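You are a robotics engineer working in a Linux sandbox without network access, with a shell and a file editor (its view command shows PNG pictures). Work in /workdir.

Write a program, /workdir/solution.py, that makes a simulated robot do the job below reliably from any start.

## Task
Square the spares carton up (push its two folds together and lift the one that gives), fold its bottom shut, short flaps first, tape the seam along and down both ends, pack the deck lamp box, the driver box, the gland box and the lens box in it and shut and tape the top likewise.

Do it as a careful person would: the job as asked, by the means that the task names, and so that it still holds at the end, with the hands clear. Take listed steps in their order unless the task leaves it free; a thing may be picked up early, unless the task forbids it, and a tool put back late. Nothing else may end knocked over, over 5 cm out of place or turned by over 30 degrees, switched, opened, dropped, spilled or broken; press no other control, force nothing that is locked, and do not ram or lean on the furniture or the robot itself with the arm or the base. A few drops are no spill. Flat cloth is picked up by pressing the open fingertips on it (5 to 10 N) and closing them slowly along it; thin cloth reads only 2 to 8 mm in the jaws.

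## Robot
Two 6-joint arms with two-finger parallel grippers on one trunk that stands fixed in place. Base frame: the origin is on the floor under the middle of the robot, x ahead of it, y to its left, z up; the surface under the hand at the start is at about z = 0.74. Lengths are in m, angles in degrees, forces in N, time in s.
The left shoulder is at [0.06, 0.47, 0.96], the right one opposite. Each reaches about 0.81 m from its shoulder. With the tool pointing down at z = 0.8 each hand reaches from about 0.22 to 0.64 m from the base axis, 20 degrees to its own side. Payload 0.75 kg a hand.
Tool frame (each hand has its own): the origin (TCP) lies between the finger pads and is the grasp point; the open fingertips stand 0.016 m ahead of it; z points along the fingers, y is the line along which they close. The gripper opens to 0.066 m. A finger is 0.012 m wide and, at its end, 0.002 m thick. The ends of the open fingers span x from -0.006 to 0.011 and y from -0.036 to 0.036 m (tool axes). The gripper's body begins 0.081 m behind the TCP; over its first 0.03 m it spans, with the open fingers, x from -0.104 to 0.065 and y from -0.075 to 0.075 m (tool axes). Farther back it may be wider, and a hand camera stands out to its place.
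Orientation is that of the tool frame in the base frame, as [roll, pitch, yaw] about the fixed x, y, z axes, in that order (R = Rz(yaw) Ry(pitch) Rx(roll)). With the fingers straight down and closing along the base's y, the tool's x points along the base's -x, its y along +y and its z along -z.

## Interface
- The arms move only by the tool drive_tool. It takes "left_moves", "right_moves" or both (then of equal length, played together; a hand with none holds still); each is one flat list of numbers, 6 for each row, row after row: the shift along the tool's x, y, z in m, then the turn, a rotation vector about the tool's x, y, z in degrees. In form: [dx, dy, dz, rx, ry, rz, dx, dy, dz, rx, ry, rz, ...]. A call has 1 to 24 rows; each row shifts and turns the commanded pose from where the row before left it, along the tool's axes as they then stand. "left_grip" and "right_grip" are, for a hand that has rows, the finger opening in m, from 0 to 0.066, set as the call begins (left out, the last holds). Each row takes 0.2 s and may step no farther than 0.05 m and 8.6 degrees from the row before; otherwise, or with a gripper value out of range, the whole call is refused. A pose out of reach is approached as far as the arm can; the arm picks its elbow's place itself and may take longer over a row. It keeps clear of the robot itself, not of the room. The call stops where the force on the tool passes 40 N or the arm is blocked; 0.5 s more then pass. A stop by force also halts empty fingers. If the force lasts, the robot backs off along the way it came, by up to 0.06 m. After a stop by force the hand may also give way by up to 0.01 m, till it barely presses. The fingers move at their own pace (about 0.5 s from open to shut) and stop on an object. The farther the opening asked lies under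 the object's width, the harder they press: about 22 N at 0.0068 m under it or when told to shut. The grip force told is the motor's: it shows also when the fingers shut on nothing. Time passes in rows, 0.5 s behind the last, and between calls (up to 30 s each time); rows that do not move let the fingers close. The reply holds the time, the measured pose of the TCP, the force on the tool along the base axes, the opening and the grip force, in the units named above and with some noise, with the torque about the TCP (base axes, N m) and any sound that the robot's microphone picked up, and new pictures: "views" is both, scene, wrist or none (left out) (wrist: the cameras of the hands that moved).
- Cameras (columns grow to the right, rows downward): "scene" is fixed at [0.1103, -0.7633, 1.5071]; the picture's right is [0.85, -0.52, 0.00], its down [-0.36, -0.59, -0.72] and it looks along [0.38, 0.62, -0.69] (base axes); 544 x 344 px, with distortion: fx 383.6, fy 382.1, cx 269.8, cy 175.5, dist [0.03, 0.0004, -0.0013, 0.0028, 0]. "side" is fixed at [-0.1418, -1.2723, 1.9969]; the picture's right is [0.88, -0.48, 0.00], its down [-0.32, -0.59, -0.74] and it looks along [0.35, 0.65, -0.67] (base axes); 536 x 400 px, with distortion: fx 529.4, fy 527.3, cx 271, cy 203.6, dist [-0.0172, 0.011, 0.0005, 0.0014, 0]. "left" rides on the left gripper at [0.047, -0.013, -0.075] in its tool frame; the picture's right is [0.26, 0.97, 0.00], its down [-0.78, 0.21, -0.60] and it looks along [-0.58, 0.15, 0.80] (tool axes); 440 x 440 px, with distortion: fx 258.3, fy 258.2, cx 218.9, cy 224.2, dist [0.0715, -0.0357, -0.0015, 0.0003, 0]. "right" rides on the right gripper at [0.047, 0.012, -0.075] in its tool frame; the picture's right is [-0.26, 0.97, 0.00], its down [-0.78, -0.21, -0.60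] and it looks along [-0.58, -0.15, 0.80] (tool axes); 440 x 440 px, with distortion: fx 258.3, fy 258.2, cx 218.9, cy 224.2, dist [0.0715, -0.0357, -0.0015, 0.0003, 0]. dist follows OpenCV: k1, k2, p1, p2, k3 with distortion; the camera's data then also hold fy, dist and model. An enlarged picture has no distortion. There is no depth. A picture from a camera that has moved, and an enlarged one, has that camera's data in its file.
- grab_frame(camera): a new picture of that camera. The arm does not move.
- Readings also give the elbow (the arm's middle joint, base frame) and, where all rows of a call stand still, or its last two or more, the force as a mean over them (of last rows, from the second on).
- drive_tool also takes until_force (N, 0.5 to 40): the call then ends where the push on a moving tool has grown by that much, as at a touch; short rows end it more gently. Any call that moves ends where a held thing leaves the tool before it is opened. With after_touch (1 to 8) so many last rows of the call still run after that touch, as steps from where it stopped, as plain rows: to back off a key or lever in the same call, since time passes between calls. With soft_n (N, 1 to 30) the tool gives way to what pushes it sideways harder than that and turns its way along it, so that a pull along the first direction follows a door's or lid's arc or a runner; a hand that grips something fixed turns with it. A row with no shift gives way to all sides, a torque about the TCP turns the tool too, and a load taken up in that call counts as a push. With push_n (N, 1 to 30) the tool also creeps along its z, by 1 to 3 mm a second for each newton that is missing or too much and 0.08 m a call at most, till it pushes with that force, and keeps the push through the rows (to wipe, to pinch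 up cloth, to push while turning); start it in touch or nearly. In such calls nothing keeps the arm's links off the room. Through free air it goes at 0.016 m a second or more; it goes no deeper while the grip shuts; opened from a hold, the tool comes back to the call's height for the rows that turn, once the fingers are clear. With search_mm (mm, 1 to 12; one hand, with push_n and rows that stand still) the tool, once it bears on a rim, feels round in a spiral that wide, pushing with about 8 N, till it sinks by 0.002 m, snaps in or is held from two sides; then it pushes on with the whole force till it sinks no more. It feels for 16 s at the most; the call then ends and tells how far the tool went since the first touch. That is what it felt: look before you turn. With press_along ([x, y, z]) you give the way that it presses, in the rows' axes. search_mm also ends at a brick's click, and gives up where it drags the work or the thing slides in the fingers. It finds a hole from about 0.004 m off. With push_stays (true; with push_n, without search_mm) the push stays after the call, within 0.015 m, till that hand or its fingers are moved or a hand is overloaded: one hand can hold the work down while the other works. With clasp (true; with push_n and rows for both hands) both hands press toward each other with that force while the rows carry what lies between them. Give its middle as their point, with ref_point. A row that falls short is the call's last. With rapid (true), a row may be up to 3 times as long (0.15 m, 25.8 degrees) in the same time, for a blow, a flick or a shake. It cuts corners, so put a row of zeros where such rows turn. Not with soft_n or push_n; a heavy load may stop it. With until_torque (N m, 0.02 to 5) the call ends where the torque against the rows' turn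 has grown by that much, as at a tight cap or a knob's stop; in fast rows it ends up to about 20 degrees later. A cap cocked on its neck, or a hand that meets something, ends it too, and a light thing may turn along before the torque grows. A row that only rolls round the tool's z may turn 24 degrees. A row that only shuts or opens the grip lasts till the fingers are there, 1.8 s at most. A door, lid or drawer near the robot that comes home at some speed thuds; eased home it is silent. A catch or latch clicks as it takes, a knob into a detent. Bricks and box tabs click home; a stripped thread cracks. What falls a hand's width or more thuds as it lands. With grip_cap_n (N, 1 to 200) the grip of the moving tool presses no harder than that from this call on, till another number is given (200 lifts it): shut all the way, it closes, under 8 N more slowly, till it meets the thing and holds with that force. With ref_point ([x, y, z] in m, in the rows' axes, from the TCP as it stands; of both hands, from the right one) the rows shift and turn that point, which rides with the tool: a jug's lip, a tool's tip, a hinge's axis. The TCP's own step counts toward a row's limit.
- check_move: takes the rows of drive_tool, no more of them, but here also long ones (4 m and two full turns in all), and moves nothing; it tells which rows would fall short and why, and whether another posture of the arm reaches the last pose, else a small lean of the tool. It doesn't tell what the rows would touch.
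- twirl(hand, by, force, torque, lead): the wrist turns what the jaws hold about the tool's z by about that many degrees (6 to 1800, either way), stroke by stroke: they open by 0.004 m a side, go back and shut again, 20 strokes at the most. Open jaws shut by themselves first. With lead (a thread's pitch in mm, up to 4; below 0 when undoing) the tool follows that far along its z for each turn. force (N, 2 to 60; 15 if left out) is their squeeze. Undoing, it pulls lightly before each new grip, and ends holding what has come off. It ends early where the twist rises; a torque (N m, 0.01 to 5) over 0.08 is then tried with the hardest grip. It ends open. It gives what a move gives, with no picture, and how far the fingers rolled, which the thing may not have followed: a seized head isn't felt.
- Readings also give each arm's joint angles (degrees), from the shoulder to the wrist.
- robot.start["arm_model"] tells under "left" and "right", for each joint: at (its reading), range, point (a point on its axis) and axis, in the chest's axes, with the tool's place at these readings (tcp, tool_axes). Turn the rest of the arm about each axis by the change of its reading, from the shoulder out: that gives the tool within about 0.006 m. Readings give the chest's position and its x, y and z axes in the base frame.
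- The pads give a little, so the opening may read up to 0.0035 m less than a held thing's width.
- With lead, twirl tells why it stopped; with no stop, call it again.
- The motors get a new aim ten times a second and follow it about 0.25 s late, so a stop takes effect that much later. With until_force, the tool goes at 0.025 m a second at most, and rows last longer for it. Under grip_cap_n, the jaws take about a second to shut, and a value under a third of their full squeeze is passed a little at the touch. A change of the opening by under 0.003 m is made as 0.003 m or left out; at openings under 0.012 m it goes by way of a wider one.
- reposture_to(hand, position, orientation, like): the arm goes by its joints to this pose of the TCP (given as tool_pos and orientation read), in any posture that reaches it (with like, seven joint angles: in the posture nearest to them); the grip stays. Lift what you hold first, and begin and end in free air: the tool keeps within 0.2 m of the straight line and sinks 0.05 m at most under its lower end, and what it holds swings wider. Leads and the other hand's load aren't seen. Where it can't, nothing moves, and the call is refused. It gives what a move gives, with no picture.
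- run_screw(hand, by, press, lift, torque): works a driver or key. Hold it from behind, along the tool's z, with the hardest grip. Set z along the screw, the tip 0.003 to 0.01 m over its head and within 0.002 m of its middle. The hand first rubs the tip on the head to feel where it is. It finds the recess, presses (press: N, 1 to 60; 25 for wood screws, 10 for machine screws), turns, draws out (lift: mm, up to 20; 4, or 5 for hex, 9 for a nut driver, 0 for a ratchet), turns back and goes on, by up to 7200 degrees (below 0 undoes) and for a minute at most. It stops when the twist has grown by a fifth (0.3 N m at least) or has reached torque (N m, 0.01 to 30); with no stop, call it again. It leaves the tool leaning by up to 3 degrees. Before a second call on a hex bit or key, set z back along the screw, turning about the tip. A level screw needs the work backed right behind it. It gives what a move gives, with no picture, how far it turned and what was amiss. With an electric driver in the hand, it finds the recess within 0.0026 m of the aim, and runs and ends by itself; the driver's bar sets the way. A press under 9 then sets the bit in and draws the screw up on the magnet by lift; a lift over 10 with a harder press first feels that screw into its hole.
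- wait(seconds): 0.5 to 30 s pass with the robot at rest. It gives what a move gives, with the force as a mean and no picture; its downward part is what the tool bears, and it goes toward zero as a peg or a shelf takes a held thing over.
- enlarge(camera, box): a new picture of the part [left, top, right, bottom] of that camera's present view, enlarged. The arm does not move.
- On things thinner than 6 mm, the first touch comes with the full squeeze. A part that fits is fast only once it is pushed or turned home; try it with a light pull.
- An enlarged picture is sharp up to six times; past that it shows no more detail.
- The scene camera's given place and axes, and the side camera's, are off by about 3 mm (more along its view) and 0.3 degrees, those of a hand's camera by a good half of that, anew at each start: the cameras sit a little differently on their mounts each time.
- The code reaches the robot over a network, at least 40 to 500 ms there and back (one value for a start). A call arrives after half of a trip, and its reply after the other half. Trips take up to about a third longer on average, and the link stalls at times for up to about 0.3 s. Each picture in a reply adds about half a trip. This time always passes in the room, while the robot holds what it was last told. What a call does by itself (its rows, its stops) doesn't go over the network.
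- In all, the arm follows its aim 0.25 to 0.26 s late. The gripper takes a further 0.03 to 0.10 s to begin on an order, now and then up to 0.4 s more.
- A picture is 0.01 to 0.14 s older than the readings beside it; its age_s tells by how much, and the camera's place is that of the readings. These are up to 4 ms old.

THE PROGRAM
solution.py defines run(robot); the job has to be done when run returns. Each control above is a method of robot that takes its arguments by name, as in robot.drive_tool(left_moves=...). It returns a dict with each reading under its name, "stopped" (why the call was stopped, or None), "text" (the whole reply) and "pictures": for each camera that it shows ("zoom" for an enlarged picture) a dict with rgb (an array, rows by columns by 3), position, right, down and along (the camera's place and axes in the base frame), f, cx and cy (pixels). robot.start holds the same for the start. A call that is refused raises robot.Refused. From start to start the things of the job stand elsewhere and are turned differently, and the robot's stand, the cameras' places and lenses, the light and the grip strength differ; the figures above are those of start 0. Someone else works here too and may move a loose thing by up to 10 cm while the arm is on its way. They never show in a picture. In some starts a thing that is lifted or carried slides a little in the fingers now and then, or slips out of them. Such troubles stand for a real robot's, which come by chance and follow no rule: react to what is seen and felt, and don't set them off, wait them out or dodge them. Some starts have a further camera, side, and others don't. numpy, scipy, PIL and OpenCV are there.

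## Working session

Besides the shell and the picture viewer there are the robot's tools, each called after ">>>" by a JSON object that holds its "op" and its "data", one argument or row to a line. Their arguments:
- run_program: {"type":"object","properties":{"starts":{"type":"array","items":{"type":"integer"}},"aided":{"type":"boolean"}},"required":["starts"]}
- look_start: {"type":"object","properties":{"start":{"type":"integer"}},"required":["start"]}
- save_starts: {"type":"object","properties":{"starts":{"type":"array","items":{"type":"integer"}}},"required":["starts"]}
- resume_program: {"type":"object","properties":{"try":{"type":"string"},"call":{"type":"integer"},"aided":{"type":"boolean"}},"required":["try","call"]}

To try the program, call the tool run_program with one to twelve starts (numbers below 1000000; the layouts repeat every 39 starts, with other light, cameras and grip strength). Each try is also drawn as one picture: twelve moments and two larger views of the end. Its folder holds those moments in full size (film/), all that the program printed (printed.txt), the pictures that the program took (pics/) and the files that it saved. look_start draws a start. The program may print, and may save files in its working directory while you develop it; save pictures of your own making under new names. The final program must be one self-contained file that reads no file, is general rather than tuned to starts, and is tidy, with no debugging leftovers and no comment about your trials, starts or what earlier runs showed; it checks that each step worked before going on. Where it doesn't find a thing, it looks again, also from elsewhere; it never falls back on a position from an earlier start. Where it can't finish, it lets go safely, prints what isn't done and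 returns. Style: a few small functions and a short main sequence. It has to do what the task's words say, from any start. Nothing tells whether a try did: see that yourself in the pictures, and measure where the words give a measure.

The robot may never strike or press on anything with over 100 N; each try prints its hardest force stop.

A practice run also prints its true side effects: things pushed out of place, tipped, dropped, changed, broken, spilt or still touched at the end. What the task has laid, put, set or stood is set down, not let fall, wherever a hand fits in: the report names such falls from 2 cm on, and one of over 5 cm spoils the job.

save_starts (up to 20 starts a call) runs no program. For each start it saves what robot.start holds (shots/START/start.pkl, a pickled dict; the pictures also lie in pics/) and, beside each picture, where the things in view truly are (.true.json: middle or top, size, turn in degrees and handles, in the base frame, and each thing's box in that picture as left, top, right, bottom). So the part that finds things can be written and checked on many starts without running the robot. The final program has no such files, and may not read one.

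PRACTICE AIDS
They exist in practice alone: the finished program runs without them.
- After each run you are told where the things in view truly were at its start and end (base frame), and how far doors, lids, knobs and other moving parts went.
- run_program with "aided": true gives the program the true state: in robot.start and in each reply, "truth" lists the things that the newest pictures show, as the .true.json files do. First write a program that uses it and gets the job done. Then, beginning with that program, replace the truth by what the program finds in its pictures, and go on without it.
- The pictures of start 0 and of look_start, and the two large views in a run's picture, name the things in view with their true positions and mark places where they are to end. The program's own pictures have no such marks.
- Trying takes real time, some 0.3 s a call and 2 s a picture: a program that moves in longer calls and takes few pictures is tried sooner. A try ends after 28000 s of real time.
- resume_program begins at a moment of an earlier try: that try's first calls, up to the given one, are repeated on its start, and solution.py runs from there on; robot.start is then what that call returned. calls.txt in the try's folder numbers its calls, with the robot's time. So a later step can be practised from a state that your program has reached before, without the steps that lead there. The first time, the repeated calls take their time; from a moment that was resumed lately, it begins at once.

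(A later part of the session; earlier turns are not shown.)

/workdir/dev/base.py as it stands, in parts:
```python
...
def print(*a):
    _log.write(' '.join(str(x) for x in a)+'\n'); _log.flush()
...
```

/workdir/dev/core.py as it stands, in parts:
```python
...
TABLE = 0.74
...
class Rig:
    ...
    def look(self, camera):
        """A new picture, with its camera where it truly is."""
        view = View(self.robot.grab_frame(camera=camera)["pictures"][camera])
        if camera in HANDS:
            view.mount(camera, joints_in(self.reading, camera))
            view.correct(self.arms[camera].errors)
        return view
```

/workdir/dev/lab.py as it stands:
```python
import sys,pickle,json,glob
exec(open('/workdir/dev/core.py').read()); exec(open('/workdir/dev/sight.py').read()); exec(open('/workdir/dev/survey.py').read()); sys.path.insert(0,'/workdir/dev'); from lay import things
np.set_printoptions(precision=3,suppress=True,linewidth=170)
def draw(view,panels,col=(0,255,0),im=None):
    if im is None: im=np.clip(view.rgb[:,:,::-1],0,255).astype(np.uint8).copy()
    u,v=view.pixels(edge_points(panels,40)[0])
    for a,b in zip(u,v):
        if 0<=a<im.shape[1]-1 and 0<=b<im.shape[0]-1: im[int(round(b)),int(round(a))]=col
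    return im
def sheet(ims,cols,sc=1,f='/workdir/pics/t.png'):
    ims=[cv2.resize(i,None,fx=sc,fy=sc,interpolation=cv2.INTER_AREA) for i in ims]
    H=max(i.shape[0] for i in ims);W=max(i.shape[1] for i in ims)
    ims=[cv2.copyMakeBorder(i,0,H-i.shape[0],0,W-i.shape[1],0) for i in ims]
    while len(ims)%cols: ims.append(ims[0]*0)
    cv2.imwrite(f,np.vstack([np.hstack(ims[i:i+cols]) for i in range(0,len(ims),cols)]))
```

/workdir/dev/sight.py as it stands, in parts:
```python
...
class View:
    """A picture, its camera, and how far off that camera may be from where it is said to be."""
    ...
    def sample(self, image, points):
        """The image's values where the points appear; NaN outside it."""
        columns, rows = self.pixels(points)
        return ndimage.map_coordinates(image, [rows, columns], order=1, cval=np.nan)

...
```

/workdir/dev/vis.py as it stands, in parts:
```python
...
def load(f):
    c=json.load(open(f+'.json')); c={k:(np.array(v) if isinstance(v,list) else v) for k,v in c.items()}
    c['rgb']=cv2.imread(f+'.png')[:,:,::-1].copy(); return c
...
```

>>> {"op": "run_program", "data": {
  "starts": [7,13,35,0,5,26],
  "aided": true
}}

```text
start 7: the program ran to its end; ended at 134 s after 83 calls; force stops 0; side effects: none; picture: runs/073_start7/film.png
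truly, at the start (base frame, m): spares carton middle [0.497, -0.298, 0.742], turned -75.0 degrees; deck lamp box middle [0.387, -0.071, 0.761], turned -25.0 degrees; spares carton inside top [0.454, -0.309, 0.818], turned -75.0 degrees; driver box middle [0.601, 0.068, 0.755], turned 116.0 degrees; gland box middle [0.497, 0.003, 0.756], turned -151.0 degrees; lens box middle [0.612, -0.073, 0.753], turned -120.0 degrees; spares carton left bottom flap middle [0.406, -0.286, 0.748], turned to 0.0 degrees (shut 90.0, open 0.0); spares carton front bottom flap middle [0.411, -0.321, 0.742], turned to 0.0 degrees (shut 90.0, open 0.0); spares carton left wall middle [0.488, -0.264, 0.748], turned to 2.0 degrees (shut 90.0, open 0.0); spares carton back bottom flap middle [0.45, -0.466, 0.751], turned to 0.0 degrees (shut 90.0, open 0.0); spares carton right bottom flap middle [0.463, -0.499, 0.744], turned to -0.0 degrees (shut 90.0, open 0.0); spares carton back wall middle [0.536, -0.443, 0.751], turned to 178.0 degrees (shut 90.0, open 0.0); spares carton left top flap middle [0.57, -0.242, 0.748], turned to 0.0 degrees (shut 90.0, open 0.0); spares carton right wall middle [0.545, -0.477, 0.744], turned to 2.0 degrees (shut 90.0, open 0.0); spares carton front top flap middle [0.583, -0.275, 0.742], turned to 0.0 degrees (shut 90.0, open 0.0); spares carton back top flap middle [0.621, -0.42, 0.751], turned to 0.0 degrees (shut 90.0, open 0.0)
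truly, at the end (base frame, m): spares carton middle [0.497, -0.298, 0.742], turned -75.0 degrees; deck lamp box middle [0.458, 0.282, 0.761], turned -90.0 degrees; spares carton inside top [0.454, -0.309, 0.818], turned -75.0 degrees; driver box middle [0.286, 0.284, 0.755], turned 90.0 degrees; gland box middle [0.373, 0.287, 0.756], turned 180.0 degrees; lens box middle [0.546, 0.282, 0.753], turned -90.0 degrees; spares carton front bottom flap middle [0.411, -0.321, 0.742], turned to 0.0 degrees (shut 90.0, open 0.0); spares carton left bottom flap middle [0.406, -0.286, 0.748], turned to 0.0 degrees (shut 90.0, open 0.0); spares carton back bottom flap middle [0.45, -0.466, 0.751], turned to 0.0 degrees (shut 90.0, open 0.0); spares carton left wall middle [0.488, -0.264, 0.748], turned to 2.0 degrees (shut 90.0, open 0.0); spares carton right bottom flap middle [0.463, -0.499, 0.744], turned to -0.0 degrees (shut 90.0, open 0.0); spares carton back wall middle [0.536, -0.443, 0.751], turned to 178.0 degrees (shut 90.0, open 0.0); spares carton right wall middle [0.545, -0.477, 0.744], turned to 2.0 degrees (shut 90.0, open 0.0); spares carton left top flap middle [0.57, -0.242, 0.748], turned to 0.0 degrees (shut 90.0, open 0.0); spares carton front top flap middle [0.583, -0.275, 0.742], turned to 0.0 degrees (shut 90.0, open 0.0); spares carton back top flap middle [0.621, -0.42, 0.751], turned to 0.0 degrees (shut 90.0, open 0.0)
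truly, parts that move: spares carton left bottom flap turns from 90 (shut) to 0 (open) degrees: 0 at the start, 0 to 0 on the way, 0 at the end; spares carton front bottom flap turns from 90 (shut) to 0 (open) degrees: 0 at the start, 0 to 0 on the way, 0 at the end; spares carton left wall turns from 90 (shut) to 0 (open) degrees: 2 at the start, 2 to 2 on the way, 2 at the end; spares carton back bottom flap turns from 90 (shut) to 0 (open) degrees: 0 at the start, 0 to 0 on the way, 0 at the end; spares carton right bottom flap turns from 90 (shut) to 0 (open) degrees: -0 at the start, -0 to -0 on the way, -0 at the end; spares carton back wall turns from 90 (shut) to 0 (open) degrees: 178 at the start, 178 to 178 on the way, 178 at the end; spares carton left top flap turns from 90 (shut) to 0 (open) degrees: 0 at the start, 0 to 0 on the way, 0 at the end; spares carton right wall turns from 90 (shut) to 0 (open) degrees: 2 at the start, 2 to 2 on the way, 2 at the end

start 13: the program ran to its end; ended at 130 s after 72 calls; force stops 0; side effects: wj box driver on the floor; picture: runs/073_start13/film.png
truly, at the start (base frame, m): spares carton middle [0.454, -0.168, 0.742], turned -104.0 degrees; deck lamp box middle [0.461, 0.046, 0.761], turned 52.0 degrees; spares carton inside top [0.411, -0.157, 0.818], turned -104.0 degrees; driver box middle [0.535, 0.142, 0.755], turned 24.0 degrees; gland box middle [0.43, 0.14, 0.756], turned -88.0 degrees; lens box middle [0.658, 0.187, 0.753], turned -123.0 degrees; spares carton back bottom flap middle [0.331, -0.291, 0.751], turned to 0.0 degrees (shut 90.0, open 0.0); spares carton back wall middle [0.417, -0.313, 0.751], turned to 178.0 degrees (shut 90.0, open 0.0); spares carton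 front bottom flap middle [0.368, -0.146, 0.742], turned to 0.0 degrees (shut 90.0, open 0.0); spares carton right wall middle [0.408, -0.347, 0.744], turned to 2.0 degrees (shut 90.0, open 0.0); spares carton left bottom flap middle [0.381, -0.113, 0.748], turned to 0.0 degrees (shut 90.0, open 0.0); spares carton left wall middle [0.463, -0.134, 0.748], turned to 2.0 degrees (shut 90.0, open 0.0); spares carton back top flap middle [0.503, -0.335, 0.751], turned to 0.0 degrees (shut 90.0, open 0.0); spares carton right top flap middle [0.49, -0.368, 0.744], turned to -0.0 degrees (shut 90.0, open 0.0); spares carton front top flap middle [0.54, -0.19, 0.742], turned to 0.0 degrees (shut 90.0, open 0.0); spares carton left top flap middle [0.545, -0.155, 0.748], turned to 0.0 degrees (shut 90.0, open 0.0)
truly, at the end (base frame, m): spares carton middle [0.454, -0.168, 0.742], turned -104.0 degrees; deck lamp box middle [0.452, 0.29, 0.761], turned 0.0 degrees; spares carton inside top [0.411, -0.157, 0.818], turned -104.0 degrees; driver box middle [0.158, 0.293, 0.015], turned -89.0 degrees; gland box middle [0.369, 0.292, 0.756], turned -180.0 degrees; lens box middle [0.529, 0.247, 0.753], turned -117.0 degrees; spares carton back bottom flap middle [0.331, -0.291, 0.751], turned to 0.0 degrees (shut 90.0, open 0.0); spares carton back wall middle [0.417, -0.313, 0.751], turned to 178.0 degrees (shut 90.0, open 0.0); spares carton right wall middle [0.408, -0.347, 0.744], turned to 2.0 degrees (shut 90.0, open 0.0); spares carton right top flap middle [0.49, -0.368, 0.744], turned to -0.0 degrees (shut 90.0, open 0.0); spares carton back top flap middle [0.503, -0.335, 0.751], turned to 0.0 degrees (shut 90.0, open 0.0); spares carton front bottom flap middle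 [0.368, -0.146, 0.742], turned to 0.0 degrees (shut 90.0, open 0.0); red tape gun middle [0.501, -0.522, 0.769], turned 10.0 degrees; spares carton left bottom flap middle [0.381, -0.113, 0.748], turned to 0.0 degrees (shut 90.0, open 0.0); spares carton left wall middle [0.463, -0.134, 0.748], turned to 2.0 degrees (shut 90.0, open 0.0); spares carton front top flap middle [0.54, -0.19, 0.742], turned to 0.0 degrees (shut 90.0, open 0.0)
truly, parts that move: spares carton back bottom flap turns from 90 (shut) to 0 (open) degrees: 0 at the start, 0 to 0 on the way, 0 at the end; spares carton back wall turns from 90 (shut) to 0 (open) degrees: 178 at the start, 178 to 178 on the way, 178 at the end; spares carton front bottom flap turns from 90 (shut) to 0 (open) degrees: 0 at the start, 0 to 0 on the way, 0 at the end; spares carton right wall turns from 90 (shut) to 0 (open) degrees: 2 at the start, 2 to 2 on the way, 2 at the end; spares carton left bottom flap turns from 90 (shut) to 0 (open) degrees: 0 at the start, 0 to 0 on the way, 0 at the end; spares carton left wall turns from 90 (shut) to 0 (open) degrees: 2 at the start, 2 to 2 on the way, 2 at the end; spares carton back top flap turns from 90 (shut) to 0 (open) degrees: 0 at the start, 0 to 0 on the way, 0 at the end; spares carton right top flap turns from 90 (shut) to 0 (open) degrees: -0 at the start, -0 to -0 on the way, -0 at the end

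start 35: the program ran to its end; ended at 148 s after 88 calls; force stops 0; side effects: none; picture: runs/073_start35/film.png
truly, at the start (base frame, m): spares carton middle [0.337, -0.16, 0.742], turned -86.0 degrees; deck lamp box middle [0.467, 0.055, 0.761], turned 64.0 degrees; spares carton inside top [0.293, -0.164, 0.818], turned -86.0 degrees; driver box middle [0.456, 0.149, 0.755], turned 85.0 degrees; gland box middle [0.316, 0.097, 0.756], turned 155.0 degrees; lens box middle [0.571, 0.034, 0.753], turned 79.0 degrees; spares carton left wall middle [0.335, -0.125, 0.748], turned to 2.0 degrees (shut 90.0, open 0.0); spares carton left top flap middle [0.419, -0.119, 0.748], turned to 0.0 degrees (shut 90.0, open 0.0); spares carton left bottom flap middle [0.25, -0.132, 0.748], turned to 0.0 degrees (shut 90.0, open 0.0); spares carton front bottom flap middle [0.249, -0.167, 0.742], turned to 0.0 degrees (shut 90.0, open 0.0); spares carton front top flap middle [0.426, -0.154, 0.742], turned to 0.0 degrees (shut 90.0, open 0.0); spares carton back wall middle [0.349, -0.31, 0.751], turned to 178.0 degrees (shut 90.0, open 0.0); spares carton back bottom flap middle [0.26, -0.317, 0.751], turned to 0.0 degrees (shut 90.0, open 0.0); spares carton back top flap middle [0.437, -0.303, 0.751], turned to 0.0 degrees (shut 90.0, open 0.0); spares carton right wall middle [0.352, -0.345, 0.744], turned to 2.0 degrees (shut 90.0, open 0.0); spares carton right bottom flap middle [0.267, -0.352, 0.744], turned to -0.0 degrees (shut 90.0, open 0.0)
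truly, at the end (base frame, m): deck lamp box middle [0.451, 0.283, 0.761], turned -1.0 degrees; spares carton inside top [0.293, -0.164, 0.818], turned -86.0 degrees; driver box middle [0.281, 0.284, 0.755], turned 89.0 degrees; gland box middle [0.367, 0.286, 0.756], turned 180.0 degrees; lens box middle [0.533, 0.283, 0.753], turned 90.0 degrees; spares carton back wall middle [0.349, -0.31, 0.751], turned to 178.0 degrees (shut 90.0, open 0.0); spares carton right wall middle [0.352, -0.345, 0.744], turned to 2.0 degrees (shut 90.0, open 0.0); spares carton back bottom flap middle [0.26, -0.317, 0.751], turned to 0.0 degrees (shut 90.0, open 0.0); spares carton right bottom flap middle [0.267, -0.352, 0.744], turned to -0.0 degrees (shut 90.0, open 0.0); spares carton back top flap middle [0.437, -0.303, 0.751], turned to 0.0 degrees (shut 90.0, open 0.0); spares carton right top flap middle [0.436, -0.338, 0.744], turned to -0.0 degrees (shut 90.0, open 0.0); spares carton front bottom flap middle [0.249, -0.167, 0.742], turned to 0.0 degrees (shut 90.0, open 0.0); spares carton left wall middle [0.335, -0.125, 0.748], turned to 2.0 degrees (shut 90.0, open 0.0); spares carton front top flap middle [0.426, -0.154, 0.742], turned to 0.0 degrees (shut 90.0, open 0.0); spares carton left bottom flap middle [0.25, -0.132, 0.748], turned to 0.0 degrees (shut 90.0, open 0.0); spares carton left top flap middle [0.419, -0.119, 0.748], turned to 0.0 degrees (shut 90.0, open 0.0)
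truly, parts that move: spares carton left wall turns from 90 (shut) to 0 (open) degrees: 2 at the start, 2 to 2 on the way, 2 at the end; spares carton left top flap turns from 90 (shut) to 0 (open) degrees: 0 at the start, 0 to 0 on the way, 0 at the end; spares carton left bottom flap turns from 90 (shut) to 0 (open) degrees: 0 at the start, 0 to 0 on the way, 0 at the end; spares carton front bottom flap turns from 90 (shut) to 0 (open) degrees: 0 at the start, 0 to 0 on the way, 0 at the end; spares carton front top flap turns from 90 (shut) to 0 (open) degrees: 0 at the start, 0 to 0 on the way, 0 at the end; spares carton back wall turns from 90 (shut) to 0 (open) degrees: 178 at the start, 178 to 178 on the way, 178 at the end; spares carton back bottom flap turns from 90 (shut) to 0 (open) degrees: 0 at the start, 0 to 0 on the way, 0 at the end; spares carton back top flap turns from 90 (shut) to 0 (open) degrees: 0 at the start, 0 to 0 on the way, 0 at the end

start 0: the program ran to its end; ended at 130 s after 83 calls; force stops 0; side effects: none; picture: runs/073_start0/film.png
truly, at the start (base frame, m): spares carton middle [0.434, -0.234, 0.742], turned -100.0 degrees; deck lamp box middle [0.365, -0.034, 0.761], turned -167.0 degrees; spares carton inside top [0.39, -0.227, 0.818], turned -100.0 degrees; driver box middle [0.467, -0.026, 0.755], turned -89.0 degrees; gland box middle [0.399, 0.186, 0.756], turned -107.0 degrees; lens box middle [0.571, 0.065, 0.753], turned -167.0 degrees; spares carton left bottom flap middle [0.356, -0.185, 0.748], turned to 0.0 degrees (shut 90.0, open 0.0); spares carton front bottom flap middle [0.346, -0.219, 0.742], turned to 0.0 degrees (shut 90.0, open 0.0); spares carton left wall middle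 [0.439, -0.2, 0.748], turned to 2.0 degrees (shut 90.0, open 0.0); spares carton back bottom flap middle [0.321, -0.367, 0.751], turned to 0.0 degrees (shut 90.0, open 0.0); spares carton back wall middle [0.409, -0.382, 0.751], turned to 178.0 degrees (shut 90.0, open 0.0); spares carton right bottom flap middle [0.319, -0.402, 0.744], turned to -0.0 degrees (shut 90.0, open 0.0); spares carton left top flap middle [0.523, -0.214, 0.748], turned to 0.0 degrees (shut 90.0, open 0.0); spares carton front top flap middle [0.521, -0.249, 0.742], turned to 0.0 degrees (shut 90.0, open 0.0); spares carton right wall middle [0.403, -0.417, 0.744], turned to 2.0 degrees (shut 90.0, open 0.0); spares carton back top flap middle [0.496, -0.397, 0.751], turned to 0.0 degrees (shut 90.0, open 0.0)
truly, at the end (base frame, m): deck lamp box middle [0.439, 0.291, 0.761], turned -179.0 degrees; spares carton inside top [0.39, -0.227, 0.818], turned -100.0 degrees; driver box middle [0.354, 0.291, 0.755], turned -90.0 degrees; gland box middle [0.269, 0.29, 0.756], turned -180.0 degrees; lens box middle [0.525, 0.291, 0.753], turned -90.0 degrees; spares carton back bottom flap middle [0.321, -0.367, 0.751], turned to 0.0 degrees (shut 90.0, open 0.0); spares carton right bottom flap middle [0.319, -0.402, 0.744], turned to -0.0 degrees (shut 90.0, open 0.0); spares carton back wall middle [0.409, -0.382, 0.751], turned to 178.0 degrees (shut 90.0, open 0.0); spares carton right wall middle [0.403, -0.417, 0.744], turned to 2.0 degrees (shut 90.0, open 0.0); spares carton front bottom flap middle [0.346, -0.219, 0.742], turned to 0.0 degrees (shut 90.0, open 0.0); spares carton back top flap middle [0.496, -0.397, 0.751], turned to 0.0 degrees (shut 90.0, open 0.0); spares carton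 left bottom flap middle [0.356, -0.185, 0.748], turned to 0.0 degrees (shut 90.0, open 0.0); spares carton right top flap middle [0.487, -0.431, 0.744], turned to -0.0 degrees (shut 90.0, open 0.0); spares carton left wall middle [0.439, -0.2, 0.748], turned to 2.0 degrees (shut 90.0, open 0.0); spares carton front top flap middle [0.521, -0.249, 0.742], turned to 0.0 degrees (shut 90.0, open 0.0); spares carton left top flap middle [0.523, -0.214, 0.748], turned to 0.0 degrees (shut 90.0, open 0.0)
truly, parts that move: spares carton left bottom flap turns from 90 (shut) to 0 (open) degrees: 0 at the start, 0 to 0 on the way, 0 at the end; spares carton front bottom flap turns from 90 (shut) to 0 (open) degrees: 0 at the start, 0 to 0 on the way, 0 at the end; spares carton left wall turns from 90 (shut) to 0 (open) degrees: 2 at the start, 2 to 2 on the way, 2 at the end; spares carton back bottom flap turns from 90 (shut) to 0 (open) degrees: 0 at the start, 0 to 0 on the way, 0 at the end; spares carton back wall turns from 90 (shut) to 0 (open) degrees: 178 at the start, 178 to 178 on the way, 178 at the end; spares carton right bottom flap turns from 90 (shut) to 0 (open) degrees: -0 at the start, -0 to -0 on the way, -0 at the end; spares carton left top flap turns from 90 (shut) to 0 (open) degrees: 0 at the start, 0 to 0 on the way, 0 at the end; spares carton front top flap turns from 90 (shut) to 0 (open) degrees: 0 at the start, 0 to 0 on the way, 0 at the end

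start 5: the program ran to its end; ended at 165 s after 84 calls; force stops 0; side effects: none; picture: runs/073_start5/film.png
truly, at the start (base frame, m): spares carton middle [0.369, -0.319, 0.742], turned -101.0 degrees; deck lamp box middle [0.478, -0.049, 0.761], turned -92.0 degrees; spares carton inside top [0.325, -0.31, 0.818], turned -101.0 degrees; driver box middle [0.442, -0.151, 0.755], turned -166.0 degrees; gland box middle [0.44, 0.108, 0.756], turned -46.0 degrees; lens box middle [0.565, 0.036, 0.753], turned 77.0 degrees; spares carton left wall middle [0.376, -0.284, 0.748], turned to 2.0 degrees (shut 90.0, open 0.0); spares carton left bottom flap middle [0.293, -0.267, 0.748], turned to 0.0 degrees (shut 90.0, open 0.0); spares carton front bottom flap middle [0.282, -0.301, 0.742], turned to 0.0 degrees (shut 90.0, open 0.0); spares carton back wall middle [0.339, -0.466, 0.751], turned to 178.0 degrees (shut 90.0, open 0.0); spares carton back bottom flap middle [0.252, -0.448, 0.751], turned to 0.0 degrees (shut 90.0, open 0.0); spares carton left top flap middle [0.459, -0.301, 0.748], turned to 0.0 degrees (shut 90.0, open 0.0); spares carton front top flap middle [0.456, -0.336, 0.742], turned to 0.0 degrees (shut 90.0, open 0.0); spares carton back top flap middle [0.426, -0.483, 0.751], turned to 0.0 degrees (shut 90.0, open 0.0); red tape gun middle [0.401, -0.718, 0.769], turned 22.0 degrees; leaflet middle [0.736, -0.423, 0.873], turned -100.0 degrees
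truly, at the end (base frame, m): spares carton middle [0.369, -0.319, 0.742], turned -101.0 degrees; deck lamp box middle [0.359, 0.288, 0.761], turned -90.0 degrees; spares carton inside top [0.325, -0.31, 0.818], turned -101.0 degrees; driver box middle [0.546, 0.29, 0.755], turned -90.0 degrees; gland box middle [0.273, 0.288, 0.756], turned -180.0 degrees; lens box middle [0.443, 0.286, 0.753], turned 91.0 degrees; spares carton front bottom flap middle [0.282, -0.301, 0.742], turned to 0.0 degrees (shut 90.0, open 0.0); spares carton left wall middle [0.376, -0.284, 0.748], turned to 2.0 degrees (shut 90.0, open 0.0); spares carton left bottom flap middle [0.293, -0.267, 0.748], turned to 0.0 degrees (shut 90.0, open 0.0); spares carton back wall middle [0.339, -0.466, 0.751], turned to 178.0 degrees (shut 90.0, open 0.0); spares carton back bottom flap middle [0.252, -0.448, 0.751], turned to 0.0 degrees (shut 90.0, open 0.0); spares carton front top flap middle [0.456, -0.336, 0.742], turned to 0.0 degrees (shut 90.0, open 0.0); spares carton left top flap middle [0.459, -0.301, 0.748], turned to 0.0 degrees (shut 90.0, open 0.0); spares carton back top flap middle [0.426, -0.483, 0.751], turned to 0.0 degrees (shut 90.0, open 0.0); red tape gun middle [0.401, -0.718, 0.769], turned 22.0 degrees; leaflet middle [0.736, -0.423, 0.873], turned -100.0 degrees
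truly, parts that move: spares carton left wall turns from 90 (shut) to 0 (open) degrees: 2 at the start, 2 to 2 on the way, 2 at the end; spares carton left bottom flap turns from 90 (shut) to 0 (open) degrees: 0 at the start, 0 to 0 on the way, 0 at the end; spares carton front bottom flap turns from 90 (shut) to 0 (open) degrees: 0 at the start, 0 to 0 on the way, 0 at the end; spares carton back wall turns from 90 (shut) to 0 (open) degrees: 178 at the start, 178 to 178 on the way, 178 at the end; spares carton back bottom flap turns from 90 (shut) to 0 (open) degrees: 0 at the start, 0 to 0 on the way, 0 at the end; spares carton left top flap turns from 90 (shut) to 0 (open) degrees: 0 at the start, 0 to 0 on the way, 0 at the end; spares carton front top flap turns from 90 (shut) to 0 (open) degrees: 0 at the start, 0 to 0 on the way, 0 at the end; spares carton back top flap turns from 90 (shut) to 0 (open) degrees: 0 at the start, 0 to 0 on the way, 0 at the end

start 26: the program ran to its end; ended at 305 s after 163 calls; force stops 0; side effects: none; picture: runs/073_start26/film.png
truly, at the start (base frame, m): spares carton middle [0.273, -0.207, 0.742], turned -85.0 degrees; deck lamp box middle [0.318, 0.05, 0.761], turned 29.0 degrees; spares carton inside top [0.228, -0.21, 0.818], turned -85.0 degrees; driver box middle [0.52, 0.09, 0.755], turned -2.0 degrees; gland box middle [0.232, 0.228, 0.756], turned -76.0 degrees; lens box middle [0.444, 0.016, 0.753], turned -167.0 degrees; leaflet middle [0.56, -0.253, 0.873], turned -97.0 degrees; spares carton back top flap middle [0.374, -0.349, 0.751], turned to 0.0 degrees (shut 90.0, open 0.0); spares carton front top flap middle [0.361, -0.199, 0.742], turned to 0.0 degrees (shut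 90.0, open 0.0); spares carton back wall middle [0.285, -0.356, 0.751], turned to 178.0 degrees (shut 90.0, open 0.0); spares carton left top flap middle [0.355, -0.165, 0.748], turned to 0.0 degrees (shut 90.0, open 0.0); spares carton right top flap middle [0.373, -0.384, 0.744], turned to -0.0 degrees (shut 90.0, open 0.0); spares carton left wall middle [0.27, -0.172, 0.748], turned to 2.0 degrees (shut 90.0, open 0.0); spares carton back bottom flap middle [0.197, -0.363, 0.751], turned to 0.0 degrees (shut 90.0, open 0.0); spares carton front bottom flap middle [0.184, -0.214, 0.742], turned to 0.0 degrees (shut 90.0, open 0.0); spares carton left bottom flap middle [0.185, -0.179, 0.748], turned to 0.0 degrees (shut 90.0, open 0.0)
truly, at the end (base frame, m): spares carton middle [0.273, -0.207, 0.742], turned -85.0 degrees; deck lamp box middle [0.318, 0.05, 0.761], turned 29.0 degrees; spares carton inside top [0.228, -0.21, 0.818], turned -85.0 degrees; driver box middle [0.52, 0.09, 0.755], turned -2.0 degrees; gland box middle [0.232, 0.228, 0.756], turned -76.0 degrees; lens box middle [0.444, 0.016, 0.753], turned -167.0 degrees; spares carton back wall middle [0.285, -0.356, 0.751], turned to 178.0 degrees (shut 90.0, open 0.0); spares carton back top flap middle [0.374, -0.349, 0.751], turned to 0.0 degrees (shut 90.0, open 0.0); spares carton right top flap middle [0.373, -0.384, 0.744], turned to -0.0 degrees (shut 90.0, open 0.0); leaflet middle [0.56, -0.253, 0.873], turned -97.0 degrees; spares carton back bottom flap middle [0.197, -0.363, 0.751], turned to 0.0 degrees (shut 90.0, open 0.0); spares carton left wall middle [0.27, -0.172, 0.748], turned to 2.0 degrees (shut 90.0, open 0.0); spares carton front top flap middle [0.361, -0.199, 0.742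], turned to 0.0 degrees (shut 90.0, open 0.0)
truly, parts that move: spares carton back top flap turns from 90 (shut) to 0 (open) degrees: 0 at the start, 0 to 0 on the way, 0 at the end; spares carton front top flap turns from 90 (shut) to 0 (open) degrees: 0 at the start, 0 to 0 on the way, 0 at the end; spares carton back wall turns from 90 (shut) to 0 (open) degrees: 178 at the start, 178 to 178 on the way, 178 at the end; spares carton left top flap turns from 90 (shut) to 0 (open) degrees: 0 at the start, 0 to 0 on the way, 0 at the end; spares carton right top flap turns from 90 (shut) to 0 (open) degrees: -0 at the start, -0 to -0 on the way, -0 at the end; spares carton left wall turns from 90 (shut) to 0 (open) degrees: 2 at the start, 2 to 2 on the way, 2 at the end; spares carton back bottom flap turns from 90 (shut) to 0 (open) degrees: 0 at the start, 0 to 0 on the way, 0 at the end; spares carton front bottom flap turns from 90 (shut) to 0 (open) degrees: 0 at the start, 0 to 0 on the way, 0 at the end
Trying again: a move was cut short (out of reach)
Trying again: a move was cut short (out of reach)
Trying again: a move was cut short (out of reach)
Trying again: a move was cut short (out of reach)
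Trying again: a move was cut short (out of reach)
Trying again: a move was cut short (out of reach)
Trying again: a move was cut short (out of reach)
Trying again: a move was cut short (out of reach)
Trying again: a move was cut short (out of reach)
Trying again: a move was cut short (out of reach)
Trying again: a move was cut short (out of reach)
Trying again: a move was cut short (out of reach)
Trying again: a move was cut short (out of reach)
Trying again: a move was cut short (out of reach)
Trying again: a move was cut short (out of reach)
Trying again: a move was cut short (out of reach)
```

```bash
cd /workdir; for s in 7 13 35 0 5; do echo "--- $s"; cat runs/073_start$s/log.txt; done; head -30 runs/073_start26/log.txt
```

```text
--- 7
== s_cal after call 0 t 0.0
  flat [497,-294] err [0,4] 0.2
== s_park after call 31 t 48.2
  box#33 lens  [611,-66] 61 q0.84 err [-1,7] 1 t0
  box#33 deck  [384,-65] 157 q0.99 err [-3,6] 2 t0
  box#33 glan  [495,5] 120 q0.78 err [-2,2] 1 t0
  box#33 driv  [596,73] 116 q0.99 err [-5,5] -0 t0
 >#33 t52 park driver box
  box#35 driv hover [594,71] 117 q0.98 err [-7,3] 1 t0
 >#42 t68 park gland box
  box#44 glan hover [493,3] 119 q0.89 err [-4,0] 0 t0
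 >#52 t83 park deck lamp box
  box#54 deck hover [382,-70] 155 q0.99 err [-5,1] 0 t0
 >#61 t97 park lens box
  box#67 lens  [489,42] 63 q0.80 err [-2,4] 1 t0
  box#67 deck  NONE [0.458, 0.282, 0.761]
  box#67 glan  [368,289] 91 q0.97 err [-5,2] 1 t0
  box#67 driv  [280,284] 90 q0.98 err [-6,0] 0 t0
  box#69 deck  [456,282] 179 q0.74 err [-2,0] -1 t0
 >#69 t113 park lens box
  box#71 lens hover [485,42] 62 q0.99 err [-6,4] 0 t0
  box#81 lens  [544,276] 92 q0.84 err [-2,-6] 2 t0
  box#81 deck  NONE [0.458, 0.282, 0.761]
  box#81 glan  [368,289] 91 q0.97 err [-5,2] 1 t0
  box#81 driv  [280,284] 91 q0.99 err [-6,0] 1 t0
  box#83 deck  [457,282] 89 q0.73 err [-1,0] -1 t0
== open_up after call 83 t 134.1
   ! leeway left -360
File "solution.py", line 1571, in s File "solution.py", line 1330, in open_up File "solution.py", line 1508, in <lambda> File "solution.py", line 1540, in _ File "solution.py", line 846, in see_flat File "solution.py", line 801, in views_from_both_sides File "solution.py", line 794, in look_at File "solution.py", line 357, in travel File "solution.py", line 1457, in move File "solution.py", line 286, in move <run_path>.Failed: a place is out of the left arm's reach 
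--- 13
== s_cal after call 0 t 0.0
  flat [448,-173] err [-6,-5] -0.5
== s_park after call 31 t 54.5
  box#33 lens  [652,180] 58 q0.91 err [-6,-7] 1 t0
  box#33 deck  [456,45] 146 q0.96 err [-5,-1] 4 t0
  box#33 glan  [429,137] 2 q0.84 err [-1,-3] -0 t0
  box#33 driv  [530,139] 24 q0.99 err [-5,-3] 0 t0
 >#33 t59 park driver box
  box#35 driv hover [532,140] 24 q0.99 err [-3,-2] -0 t0
   ! #43 heard: thud
 >#44 t80 park gland box
  box#46 glan hover [429,138] 2 q0.98 err [-1,-2] -0 t0
 >#54 t98 park deck lamp box
  box#56 deck hover [458,42] 142 q0.98 err [-3,-4] 0 t0
 >#63 t113 park lens box
  box#70 lens  [525,240] 64 q0.96 err [-4,-7] 1 t0
  box#70 deck  NONE [0.452, 0.29, 0.761]
  box#70 glan  [368,288] 90 q0.96 err [-1,-4] 0 t0
  box#70 driv  NONE [0.158, 0.293, 0.015]
  box#72 deck  [448,285] 177 q0.78 err [-4,-5] -3 t0
  box#72 driv  NONE [0.158, 0.293, 0.015]
   ! leeway left -360
File "solution.py", line 1569, in s_park File "solution.py", line 1314, in park_boxes File "solution.py", line 808, in find_boxes File "solution.py", line 794, in look_at File "solution.py", line 357, in travel File "solution.py", line 1457, in move File "solution.py", line 286, in move <run_path>.Failed: a place is out of the left arm's reach 
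--- 35
== s_cal after call 0 t 0.0
  flat [342,-159] err [5,1] 0.9
== s_park after call 31 t 54.4
  box#33 lens  [569,40] 80 q0.98 err [-2,6] 1 t0
  box#33 deck  [464,61] 70 q0.95 err [-3,6] 6 t0
  box#33 glan  [316,97] 66 q0.96 err [0,0] 1 t0
  box#33 driv  [454,154] 85 q0.96 err [-2,5] -0 t0
 >#33 t59 park driver box
  box#35 driv hover [455,151] 85 q0.99 err [-1,2] 0 t0
 >#42 t75 park gland box
  box#44 glan hover [315,97] 65 q0.98 err [-1,0] 0 t0
 >#53 t90 park deck lamp box
  box#55 deck hover [468,57] 155 q0.99 err [1,2] 1 t0
 >#64 t108 park lens box
  box#71 lens  [444,148] 79 q0.99 err [-1,5] 1 t0
  box#71 deck  NONE [0.451, 0.283, 0.761]
  box#71 glan  [366,287] 90 q0.98 err [-1,1] 0 t0
  box#71 driv  [281,284] 90 q0.68 err [0,0] 1 t0
  box#73 deck  [446,284] 88 q0.81 err [-5,1] -1 t0
 >#73 t124 park lens box
  box#75 lens hover [445,145] 79 q0.99 err [0,2] 1 t0
  box#86 lens  [534,281] 94 q0.78 err [1,-2] 4 t0
  box#86 deck  NONE [0.451, 0.283, 0.761]
  box#86 glan  [366,288] 90 q0.98 err [-1,2] 0 t0
  box#86 driv  [281,284] 89 q0.72 err [0,0] 0 t0
  box#88 deck  [445,283] 177 q0.65 err [-6,0] -2 t0
== open_up after call 88 t 147.7
   ! leeway left -360
File "solution.py", line 1571, in s File "solution.py", line 1330, in open_up File "solution.py", line 1508, in <lambda> File "solution.py", line 1540, in _ File "solution.py", line 846, in see_flat File "solution.py", line 801, in views_from_both_sides File "solution.py", line 794, in look_at File "solution.py", line 357, in travel File "solution.py", line 1457, in move File "solution.py", line 286, in move <run_path>.Failed: a place is out of the left arm's reach 
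--- 0
== s_cal after call 0 t 0.0
  flat [440,-239] err [6,-5] -0.2
== s_park after call 31 t 47.7
  box#33 lens  [582,58] 12 q0.92 err [11,-7] -1 t0
  box#33 deck  [373,-36] 101 q0.90 err [8,-2] -2 t0
  box#33 glan  [413,182] 162 q0.87 err [14,-4] -1 t0
  box#33 driv  [477,-29] 90 q0.99 err [10,-3] -1 t0
 >#33 t52 park gland box
  box#35 glan hover [412,181] 163 q0.99 err [13,-5] -0 t0
 >#42 t67 park driver box
  box#44 driv hover [476,-32] 91 q0.99 err [9,-6] -0 t0
 >#52 t81 park deck lamp box
  box#54 deck hover [374,-38] 102 q0.99 err [9,-4] -1 t0
 >#61 t95 park lens box
   ! leeway left 1.212504883865961
  box#68 lens  [450,129] 51 q0.88 err [13,-7] -1 t0
  box#68 deck  NONE [0.439, 0.291, 0.761]
  box#68 glan  [283,287] 90 q0.73 err [14,-3] -0 t0
  box#68 driv  [368,287] 90 q0.96 err [14,-4] -0 t0
  box#70 deck  [449,286] 89 q0.75 err [10,-5] -2 t0
 >#70 t110 park lens box
  box#72 lens hover [448,131] 52 q0.99 err [11,-5] -0 t0
  box#81 lens  NONE [0.525, 0.291, 0.753]
  box#81 deck  NONE [0.439, 0.291, 0.761]
  box#81 glan  [282,287] 90 q0.79 err [13,-3] 0 t0
  box#81 driv  [367,286] 90 q0.98 err [13,-5] -0 t0
  box#83 lens  [540,286] 89 q0.88 err [15,-5] -1 t0
  box#83 deck  [449,285] 89 q0.79 err [10,-6] -2 t0
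== open_up after call 83 t 130.0
   ! leeway left -360
File "solution.py", line 1571, in s File "solution.py", line 1330, in open_up File "solution.py", line 1508, in <lambda> File "solution.py", line 1540, in _ File "solution.py", line 846, in see_flat File "solution.py", line 801, in views_from_both_sides File "solution.py", line 794, in look_at File "solution.py", line 357, in travel File "solution.py", line 1457, in move File "solution.py", line 286, in move <run_path>.Failed: a place is out of the left arm's reach 
--- 5
== s_cal after call 0 t 0.0
  flat [375,-321] err [6,-2] -0.9
== s_park after call 31 t 58.0
  box#33 lens  [571,36] 77 q0.97 err [6,0] 0 t0
  box#33 deck  [483,-46] 87 q0.99 err [5,3] -1 t0
  box#33 glan  [450,107] 44 q0.96 err [10,-1] 0 t0
  box#33 driv  [448,-149] 194 q0.98 err [6,2] -0 t0
 >#33 t63 park gland box
  box#35 glan hover [449,102] 44 q0.99 err [9,-6] -0 t0
 >#42 t82 park deck lamp box
  box#44 deck hover [484,-49] 88 q0.84 err [6,0] 0 t0
 >#51 t99 park lens box
   ! leeway left 1.3364690031494035
  box#58 lens  [460,139] 51 q0.99 err [6,-2] 0 t0
  box#58 deck  [367,286] 88 q0.90 err [8,-2] -2 t0
  box#58 glan  [283,287] 90 q0.98 err [10,-1] 0 t0
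  box#58 driv  [448,-149] 194 q0.98 err [6,2] -0 t0
 >#58 t113 park lens box
  box#60 lens hover [462,139] 51 q0.99 err [8,-2] 0 t0
 >#67 t130 park driver box
  box#73 lens  [473,260] 1 q0.90 err [30,-26] 90 t0
  box#73 deck  [367,285] 88 q0.85 err [8,-3] -2 t0
  box#73 glan  [283,287] 91 q0.98 err [10,-1] 1 t0
  box#73 driv  [353,-26] 50 q0.99 err [9,0] -0 t0
 >#73 t144 park driver box
  box#75 driv hover [353,-27] 50 q0.99 err [9,-1] -0 t0
  box#84 lens  [473,261] 1 q0.93 err [30,-25] -90 t0
  box#84 deck  [367,286] 88 q0.94 err [8,-2] -2 t0
  box#84 glan  [283,288] 90 q0.98 err [10,0] 0 t0
  box#84 driv  [560,303] 112 q0.88 err [14,13] 22 t0
== open_up after call 84 t 164.4
   ! leeway left -360
File "solution.py", line 1571, in s File "solution.py", line 1330, in open_up File "solution.py", line 1508, in <lambda> File "solution.py", line 1540, in _ File "solution.py", line 846, in see_flat File "solution.py", line 801, in views_from_both_sides File "solution.py", line 794, in look_at File "solution.py", line 357, in travel File "solution.py", line 1457, in move File "solution.py", line 286, in move <run_path>.Failed: a place is out of the left arm's reach 
== s_cal after call 0 t 0.0
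  flat [280,-206] err [7,1] -0.7
== s_park after call 31 t 60.2
  box#33 lens  [446,10] 11 q0.81 err [2,-6] -2 t0
  box#33 deck  [319,48] 123 q0.85 err [1,-2] 4 t0
  box#33 glan  [237,228] 13 q0.96 err [5,0] -1 t0
  box#33 driv  [522,86] -0 q0.98 err [2,-4] 2 t0
 >#33 t65 park gland box
  box#35 glan hover [232,226] 13 q0.99 err [0,-2] -1 t0
   ! #37 left hand out of reach, approached as far as the arm can: row 1 (row 1: the arm would meet the robot's body; short by 0.006 m and 0.0 degrees)
  CLEAR a move was cut short (out of reach)
  box#43 lens  [446,10] 12 q0.80 err [2,-6] -1 t0
  box#43 deck  [322,50] 207 q0.76 err [4,0] -2 t0
  box#43 glan  [237,228] 13 q0.99 err [5,0] -1 t0
  box#43 driv  [522,86] -0 q0.98 err [2,-4] 2 t0
 >#43 t83 park gland box
  box#45 glan hover [232,226] 13 q0.99 err [0,-2] -1 t0
   ! #46 left hand out of reach, approached as far as the arm can: row 6 (row 6: the arm would meet the robot's body; short by 0.003 m and 0.0 degrees)
  CLEAR a move was cut short (out of reach)
  box#51 lens  [446,10] 12 q0.81 err [2,-6] -1 t0
  box#51 deck  [319,49] 123 q0.85 err [1,-1] 4 t0
  box#51 glan  [236,228] 13 q0.99 err [4,0] -1 t0
  box#51 driv  [522,86] -0 q0.98 err [2,-4] 2 t0
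 >#51 t98 park gland box
  box#53 glan hover [232,226] 13 q0.99 err [0,-2] -1 t0
   ! #54 left hand out of reach, approached as far as the arm can: row 6 (row 6: the arm would meet the robot's body; short by 0.004 m and 0.0 degrees)
  CLEAR a move was cut short (out of reach)
  box#59 lens  [445,10] 11 q0.87 err [1,-6] -2 t0
  box#59 deck  [321,52] 118 q0.76 err [3,2] -1 t0
  box#59 glan  [237,228] 13 q0.98 err [5,0] -1 t0
```

```bash
cd /workdir; cat runs/073_start13/calls.txt | sed -n 30,46p | cut -c1-220; cat > /tmp/h.py <<'E'
import sys,pickle,numpy as np
exec(open('/workdir/dev/lab.py').read())
H=pickle.load(open('/workdir/runs/'+sys.argv[1]+'/hist.pkl','rb'))
a,b=int(sys.argv[2]),int(sys.argv[3])
for e in H:
    if a<=e['n']<=b:
        print(e['n'],'%.0f'%e['t'],*[(h[0],np.round(np.array(e[h])*1e3).astype(int).tolist(),np.round(e['q'][h]).astype(int).tolist(),np.round(e['F'][h][:3]).astype(int).tolist()) for h in e['used']],*[(n[:5],e['T'][k]['centre'],e['T'][k]['yaw'],e['T'][k]['tilt']) for n in sys.argv[4:] for k in e['T'] if k.startswith(n)])
E
python3 /tmp/h.py 073_start13 33 45 driver
```

```text
30 51.5 s grab_frame
31 54.5 s reposture_to
32 59.1 s reposture_to
33 59.3 s grab_frame
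34 63.2 s drive_tool
35 63.4 s grab_frame
36 65.5 s drive_tool
37 66.5 s drive_tool
38 67.5 s drive_tool
39 69.0 s drive_tool
40 70.3 s drive_tool
41 74.2 s drive_tool
42 76.4 s drive_tool
43 77.9 s drive_tool
44 79.5 s drive_tool
45 83.0 s drive_tool
46 83.2 s grab_frame
34 63 ('l', [534, 138, 881], [36, 54, 38, -3, 88, 65], [-9, 7, 0]) ('drive', [0.535, 0.142, 0.755], 24.0, 0)
36 66 ('l', [538, 141, 774], [36, 60, 46, -3, 73, 64], [2, -1, 2]) ('drive', [0.535, 0.142, 0.755], 24.0, 0)
37 66 ('l', [535, 140, 769], [36, 60, 47, -3, 72, 65], [4, -4, 0]) ('drive', [0.535, 0.142, 0.755], 24.0, 0)
38 68 ('l', [535, 138, 774], [36, 60, 46, -3, 73, 65], [-2, 1, -3]) ('drive', [0.535, 0.142, 0.755], 24.0, 0)
39 69 ('l', [536, 138, 775], [36, 60, 46, -3, 73, 65], [-2, 0, 1]) ('drive', [0.535, 0.142, 0.756], 24.0, 0)
40 70 ('l', [538, 141, 848], [36, 55, 42, -3, 83, 64], [0, 0, -3]) ('drive', [0.537, 0.144, 0.829], 24.0, 0)
41 74 ('l', [287, 285, 851], [41, 3, 131, -3, 46, -44], [4, -2, -2]) ('drive', [0.285, 0.288, 0.832], -89.0, 1)
42 76 ('l', [282, 282, 774], [41, 15, 134, -3, 29, -44], [-1, 2, 11]) ('drive', [0.283, 0.287, 0.755], -90.0, 0)
43 78 ('l', [281, 283, 772], [41, 16, 135, -3, 29, -44], [0, 0, 3]) ('drive', [0.158, 0.293, 0.015], -89.0, 0)
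44 80 ('l', [283, 286, 870], [41, -1, 130, -3, 50, -44], [1, 0, -3]) ('drive', [0.158, 0.293, 0.015], -89.0, 0)
45 83 ('l', [433, 138, 882], [43, 33, 76, -3, 70, 49], [-5, 5, -1]) ('drive', [0.158, 0.293, 0.015], -89.0, 0)
```

View /workdir/runs/073_start13/film.png

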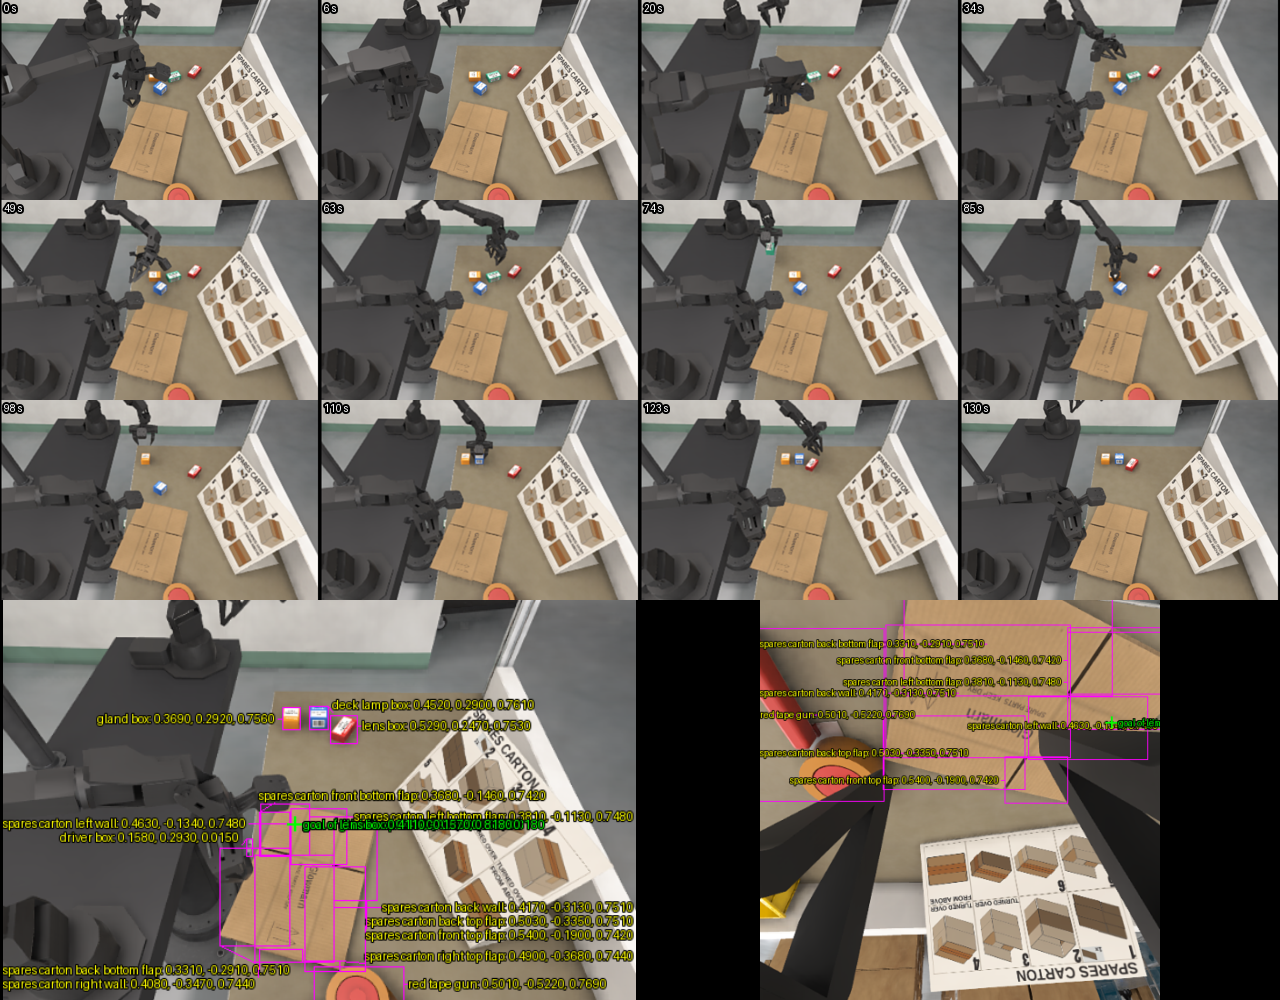

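```bash
cd /workdir; ls shots | tr '\n' ' '; ls shots/13 shots/13/pics; cat dev/lay.py; cat > /tmp/e1.py <<'E'
exec(open('/workdir/dev/lab.py').read())
ims=[]
for s in range(39):
    st=pickle.load(open(f'/workdir/shots/{s}/start.pkl','rb'))
    v=View(st['pictures']['scene'])
    xs=np.arange(0.8,0.0,-0.005); ys=np.arange(0.6,-0.75,-0.005)
    P=np.stack(np.meshgrid(xs,ys,[TABLE],indexing='ij'),-1)[:,:,0]
    im=np.stack([np.nan_to_num(v.sample(v.rgb[...,k],P)) for k in (2,1,0)],-1).clip(0,255).astype(np.uint8).copy()
    for x in (0.2,0.3): im[int(round((0.8-x)/0.005)),::4]=(0,0,255)
    cv2.putText(im,str(s),(2,14),0,0.5,(0,255,0),2)
    ims.append(im)
sheet(ims,6,1)
E
python3 /tmp/e1.py
```

```text
0 1 10 11 12 13 14 15 16 17 18 19 2 20 21 22 23 24 25 26 27 28 29 3 30 31 32 33 34 35 36 37 38 4 5 6 7 8 9 shots/13:
pics
start.pkl

shots/13/pics:
000_left.json
000_left.png
000_left.true.json
000_right.json
000_right.png
000_right.true.json
000_scene.json
000_scene.png
000_scene.true.json
000_side.json
000_side.png
000_side.true.json
import json,glob,numpy as np,cv2,pickle
def things(i):
    T={}
    for f in glob.glob(f'/workdir/shots/{i}/pics/*.true.json'):
        for t in json.load(open(f))['things']: T[t['name']]=t
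    return T
if __name__=='__main__':
    names=set()
    ims=[]
    for i in range(39):
        T=things(i); names|=set(T)
        S=230; im=np.full((int(.95*S),int(1.35*S*0.66/0.66)-60,3),255,np.uint8)
        def px(x,y): return (int((0.38-y)*200),int((1.0-x)*200))
        im=np.full((200,240,3),255,np.uint8)
        def rect(c,sx,sy,yaw,col):
            a=np.radians(yaw); e=np.array([np.cos(a),np.sin(a)]); f=np.array([-e[1],e[0]])
            P=[np.array(c[:2])+e*sx/2*s+f*sy/2*t for s,t in((1,1),(1,-1),(-1,-1),(-1,1))]
            cv2.polylines(im,[np.array([px(*p) for p in P])],True,col,1)
        for n,t in T.items():
            if n=='spares carton':
                a=np.radians(t['yaw']); c=np.array(t['centre'][:2])+0.075*np.array([np.cos(a),np.sin(a)])
                rect(c,0.37,0.25,t['yaw'],(0,100,200)); rect(t['centre'],0.22,0.25,t['yaw'],(0,100,200))
            elif 'size' in t and 'centre' in t: rect(t['centre'],t['size'][0],t['size'][1],t['yaw'],(0,0,255) if 'gun' in n else (200,0,0) if 'box' in n else (0,150,0))
        for y in(.47,-.47): cv2.circle(im,px(0.06,y),4,(0,0,0),-1)
        cv2.circle(im,px(0.4,0),1,(0,0,0),-1)
        cv2.putText(im,str(i),(2,12),0,0.45,(0,0,0),1); cv2.rectangle(im,(0,0),(239,199),(128,128,128))
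        ims.append(im)
    ims+= [ims[0]*0]*3
    cv2.imwrite('/workdir/pics/t.png',np.vstack([np.hstack(ims[i:i+7]) for i in range(0,42,7)]))
    print(names)
```

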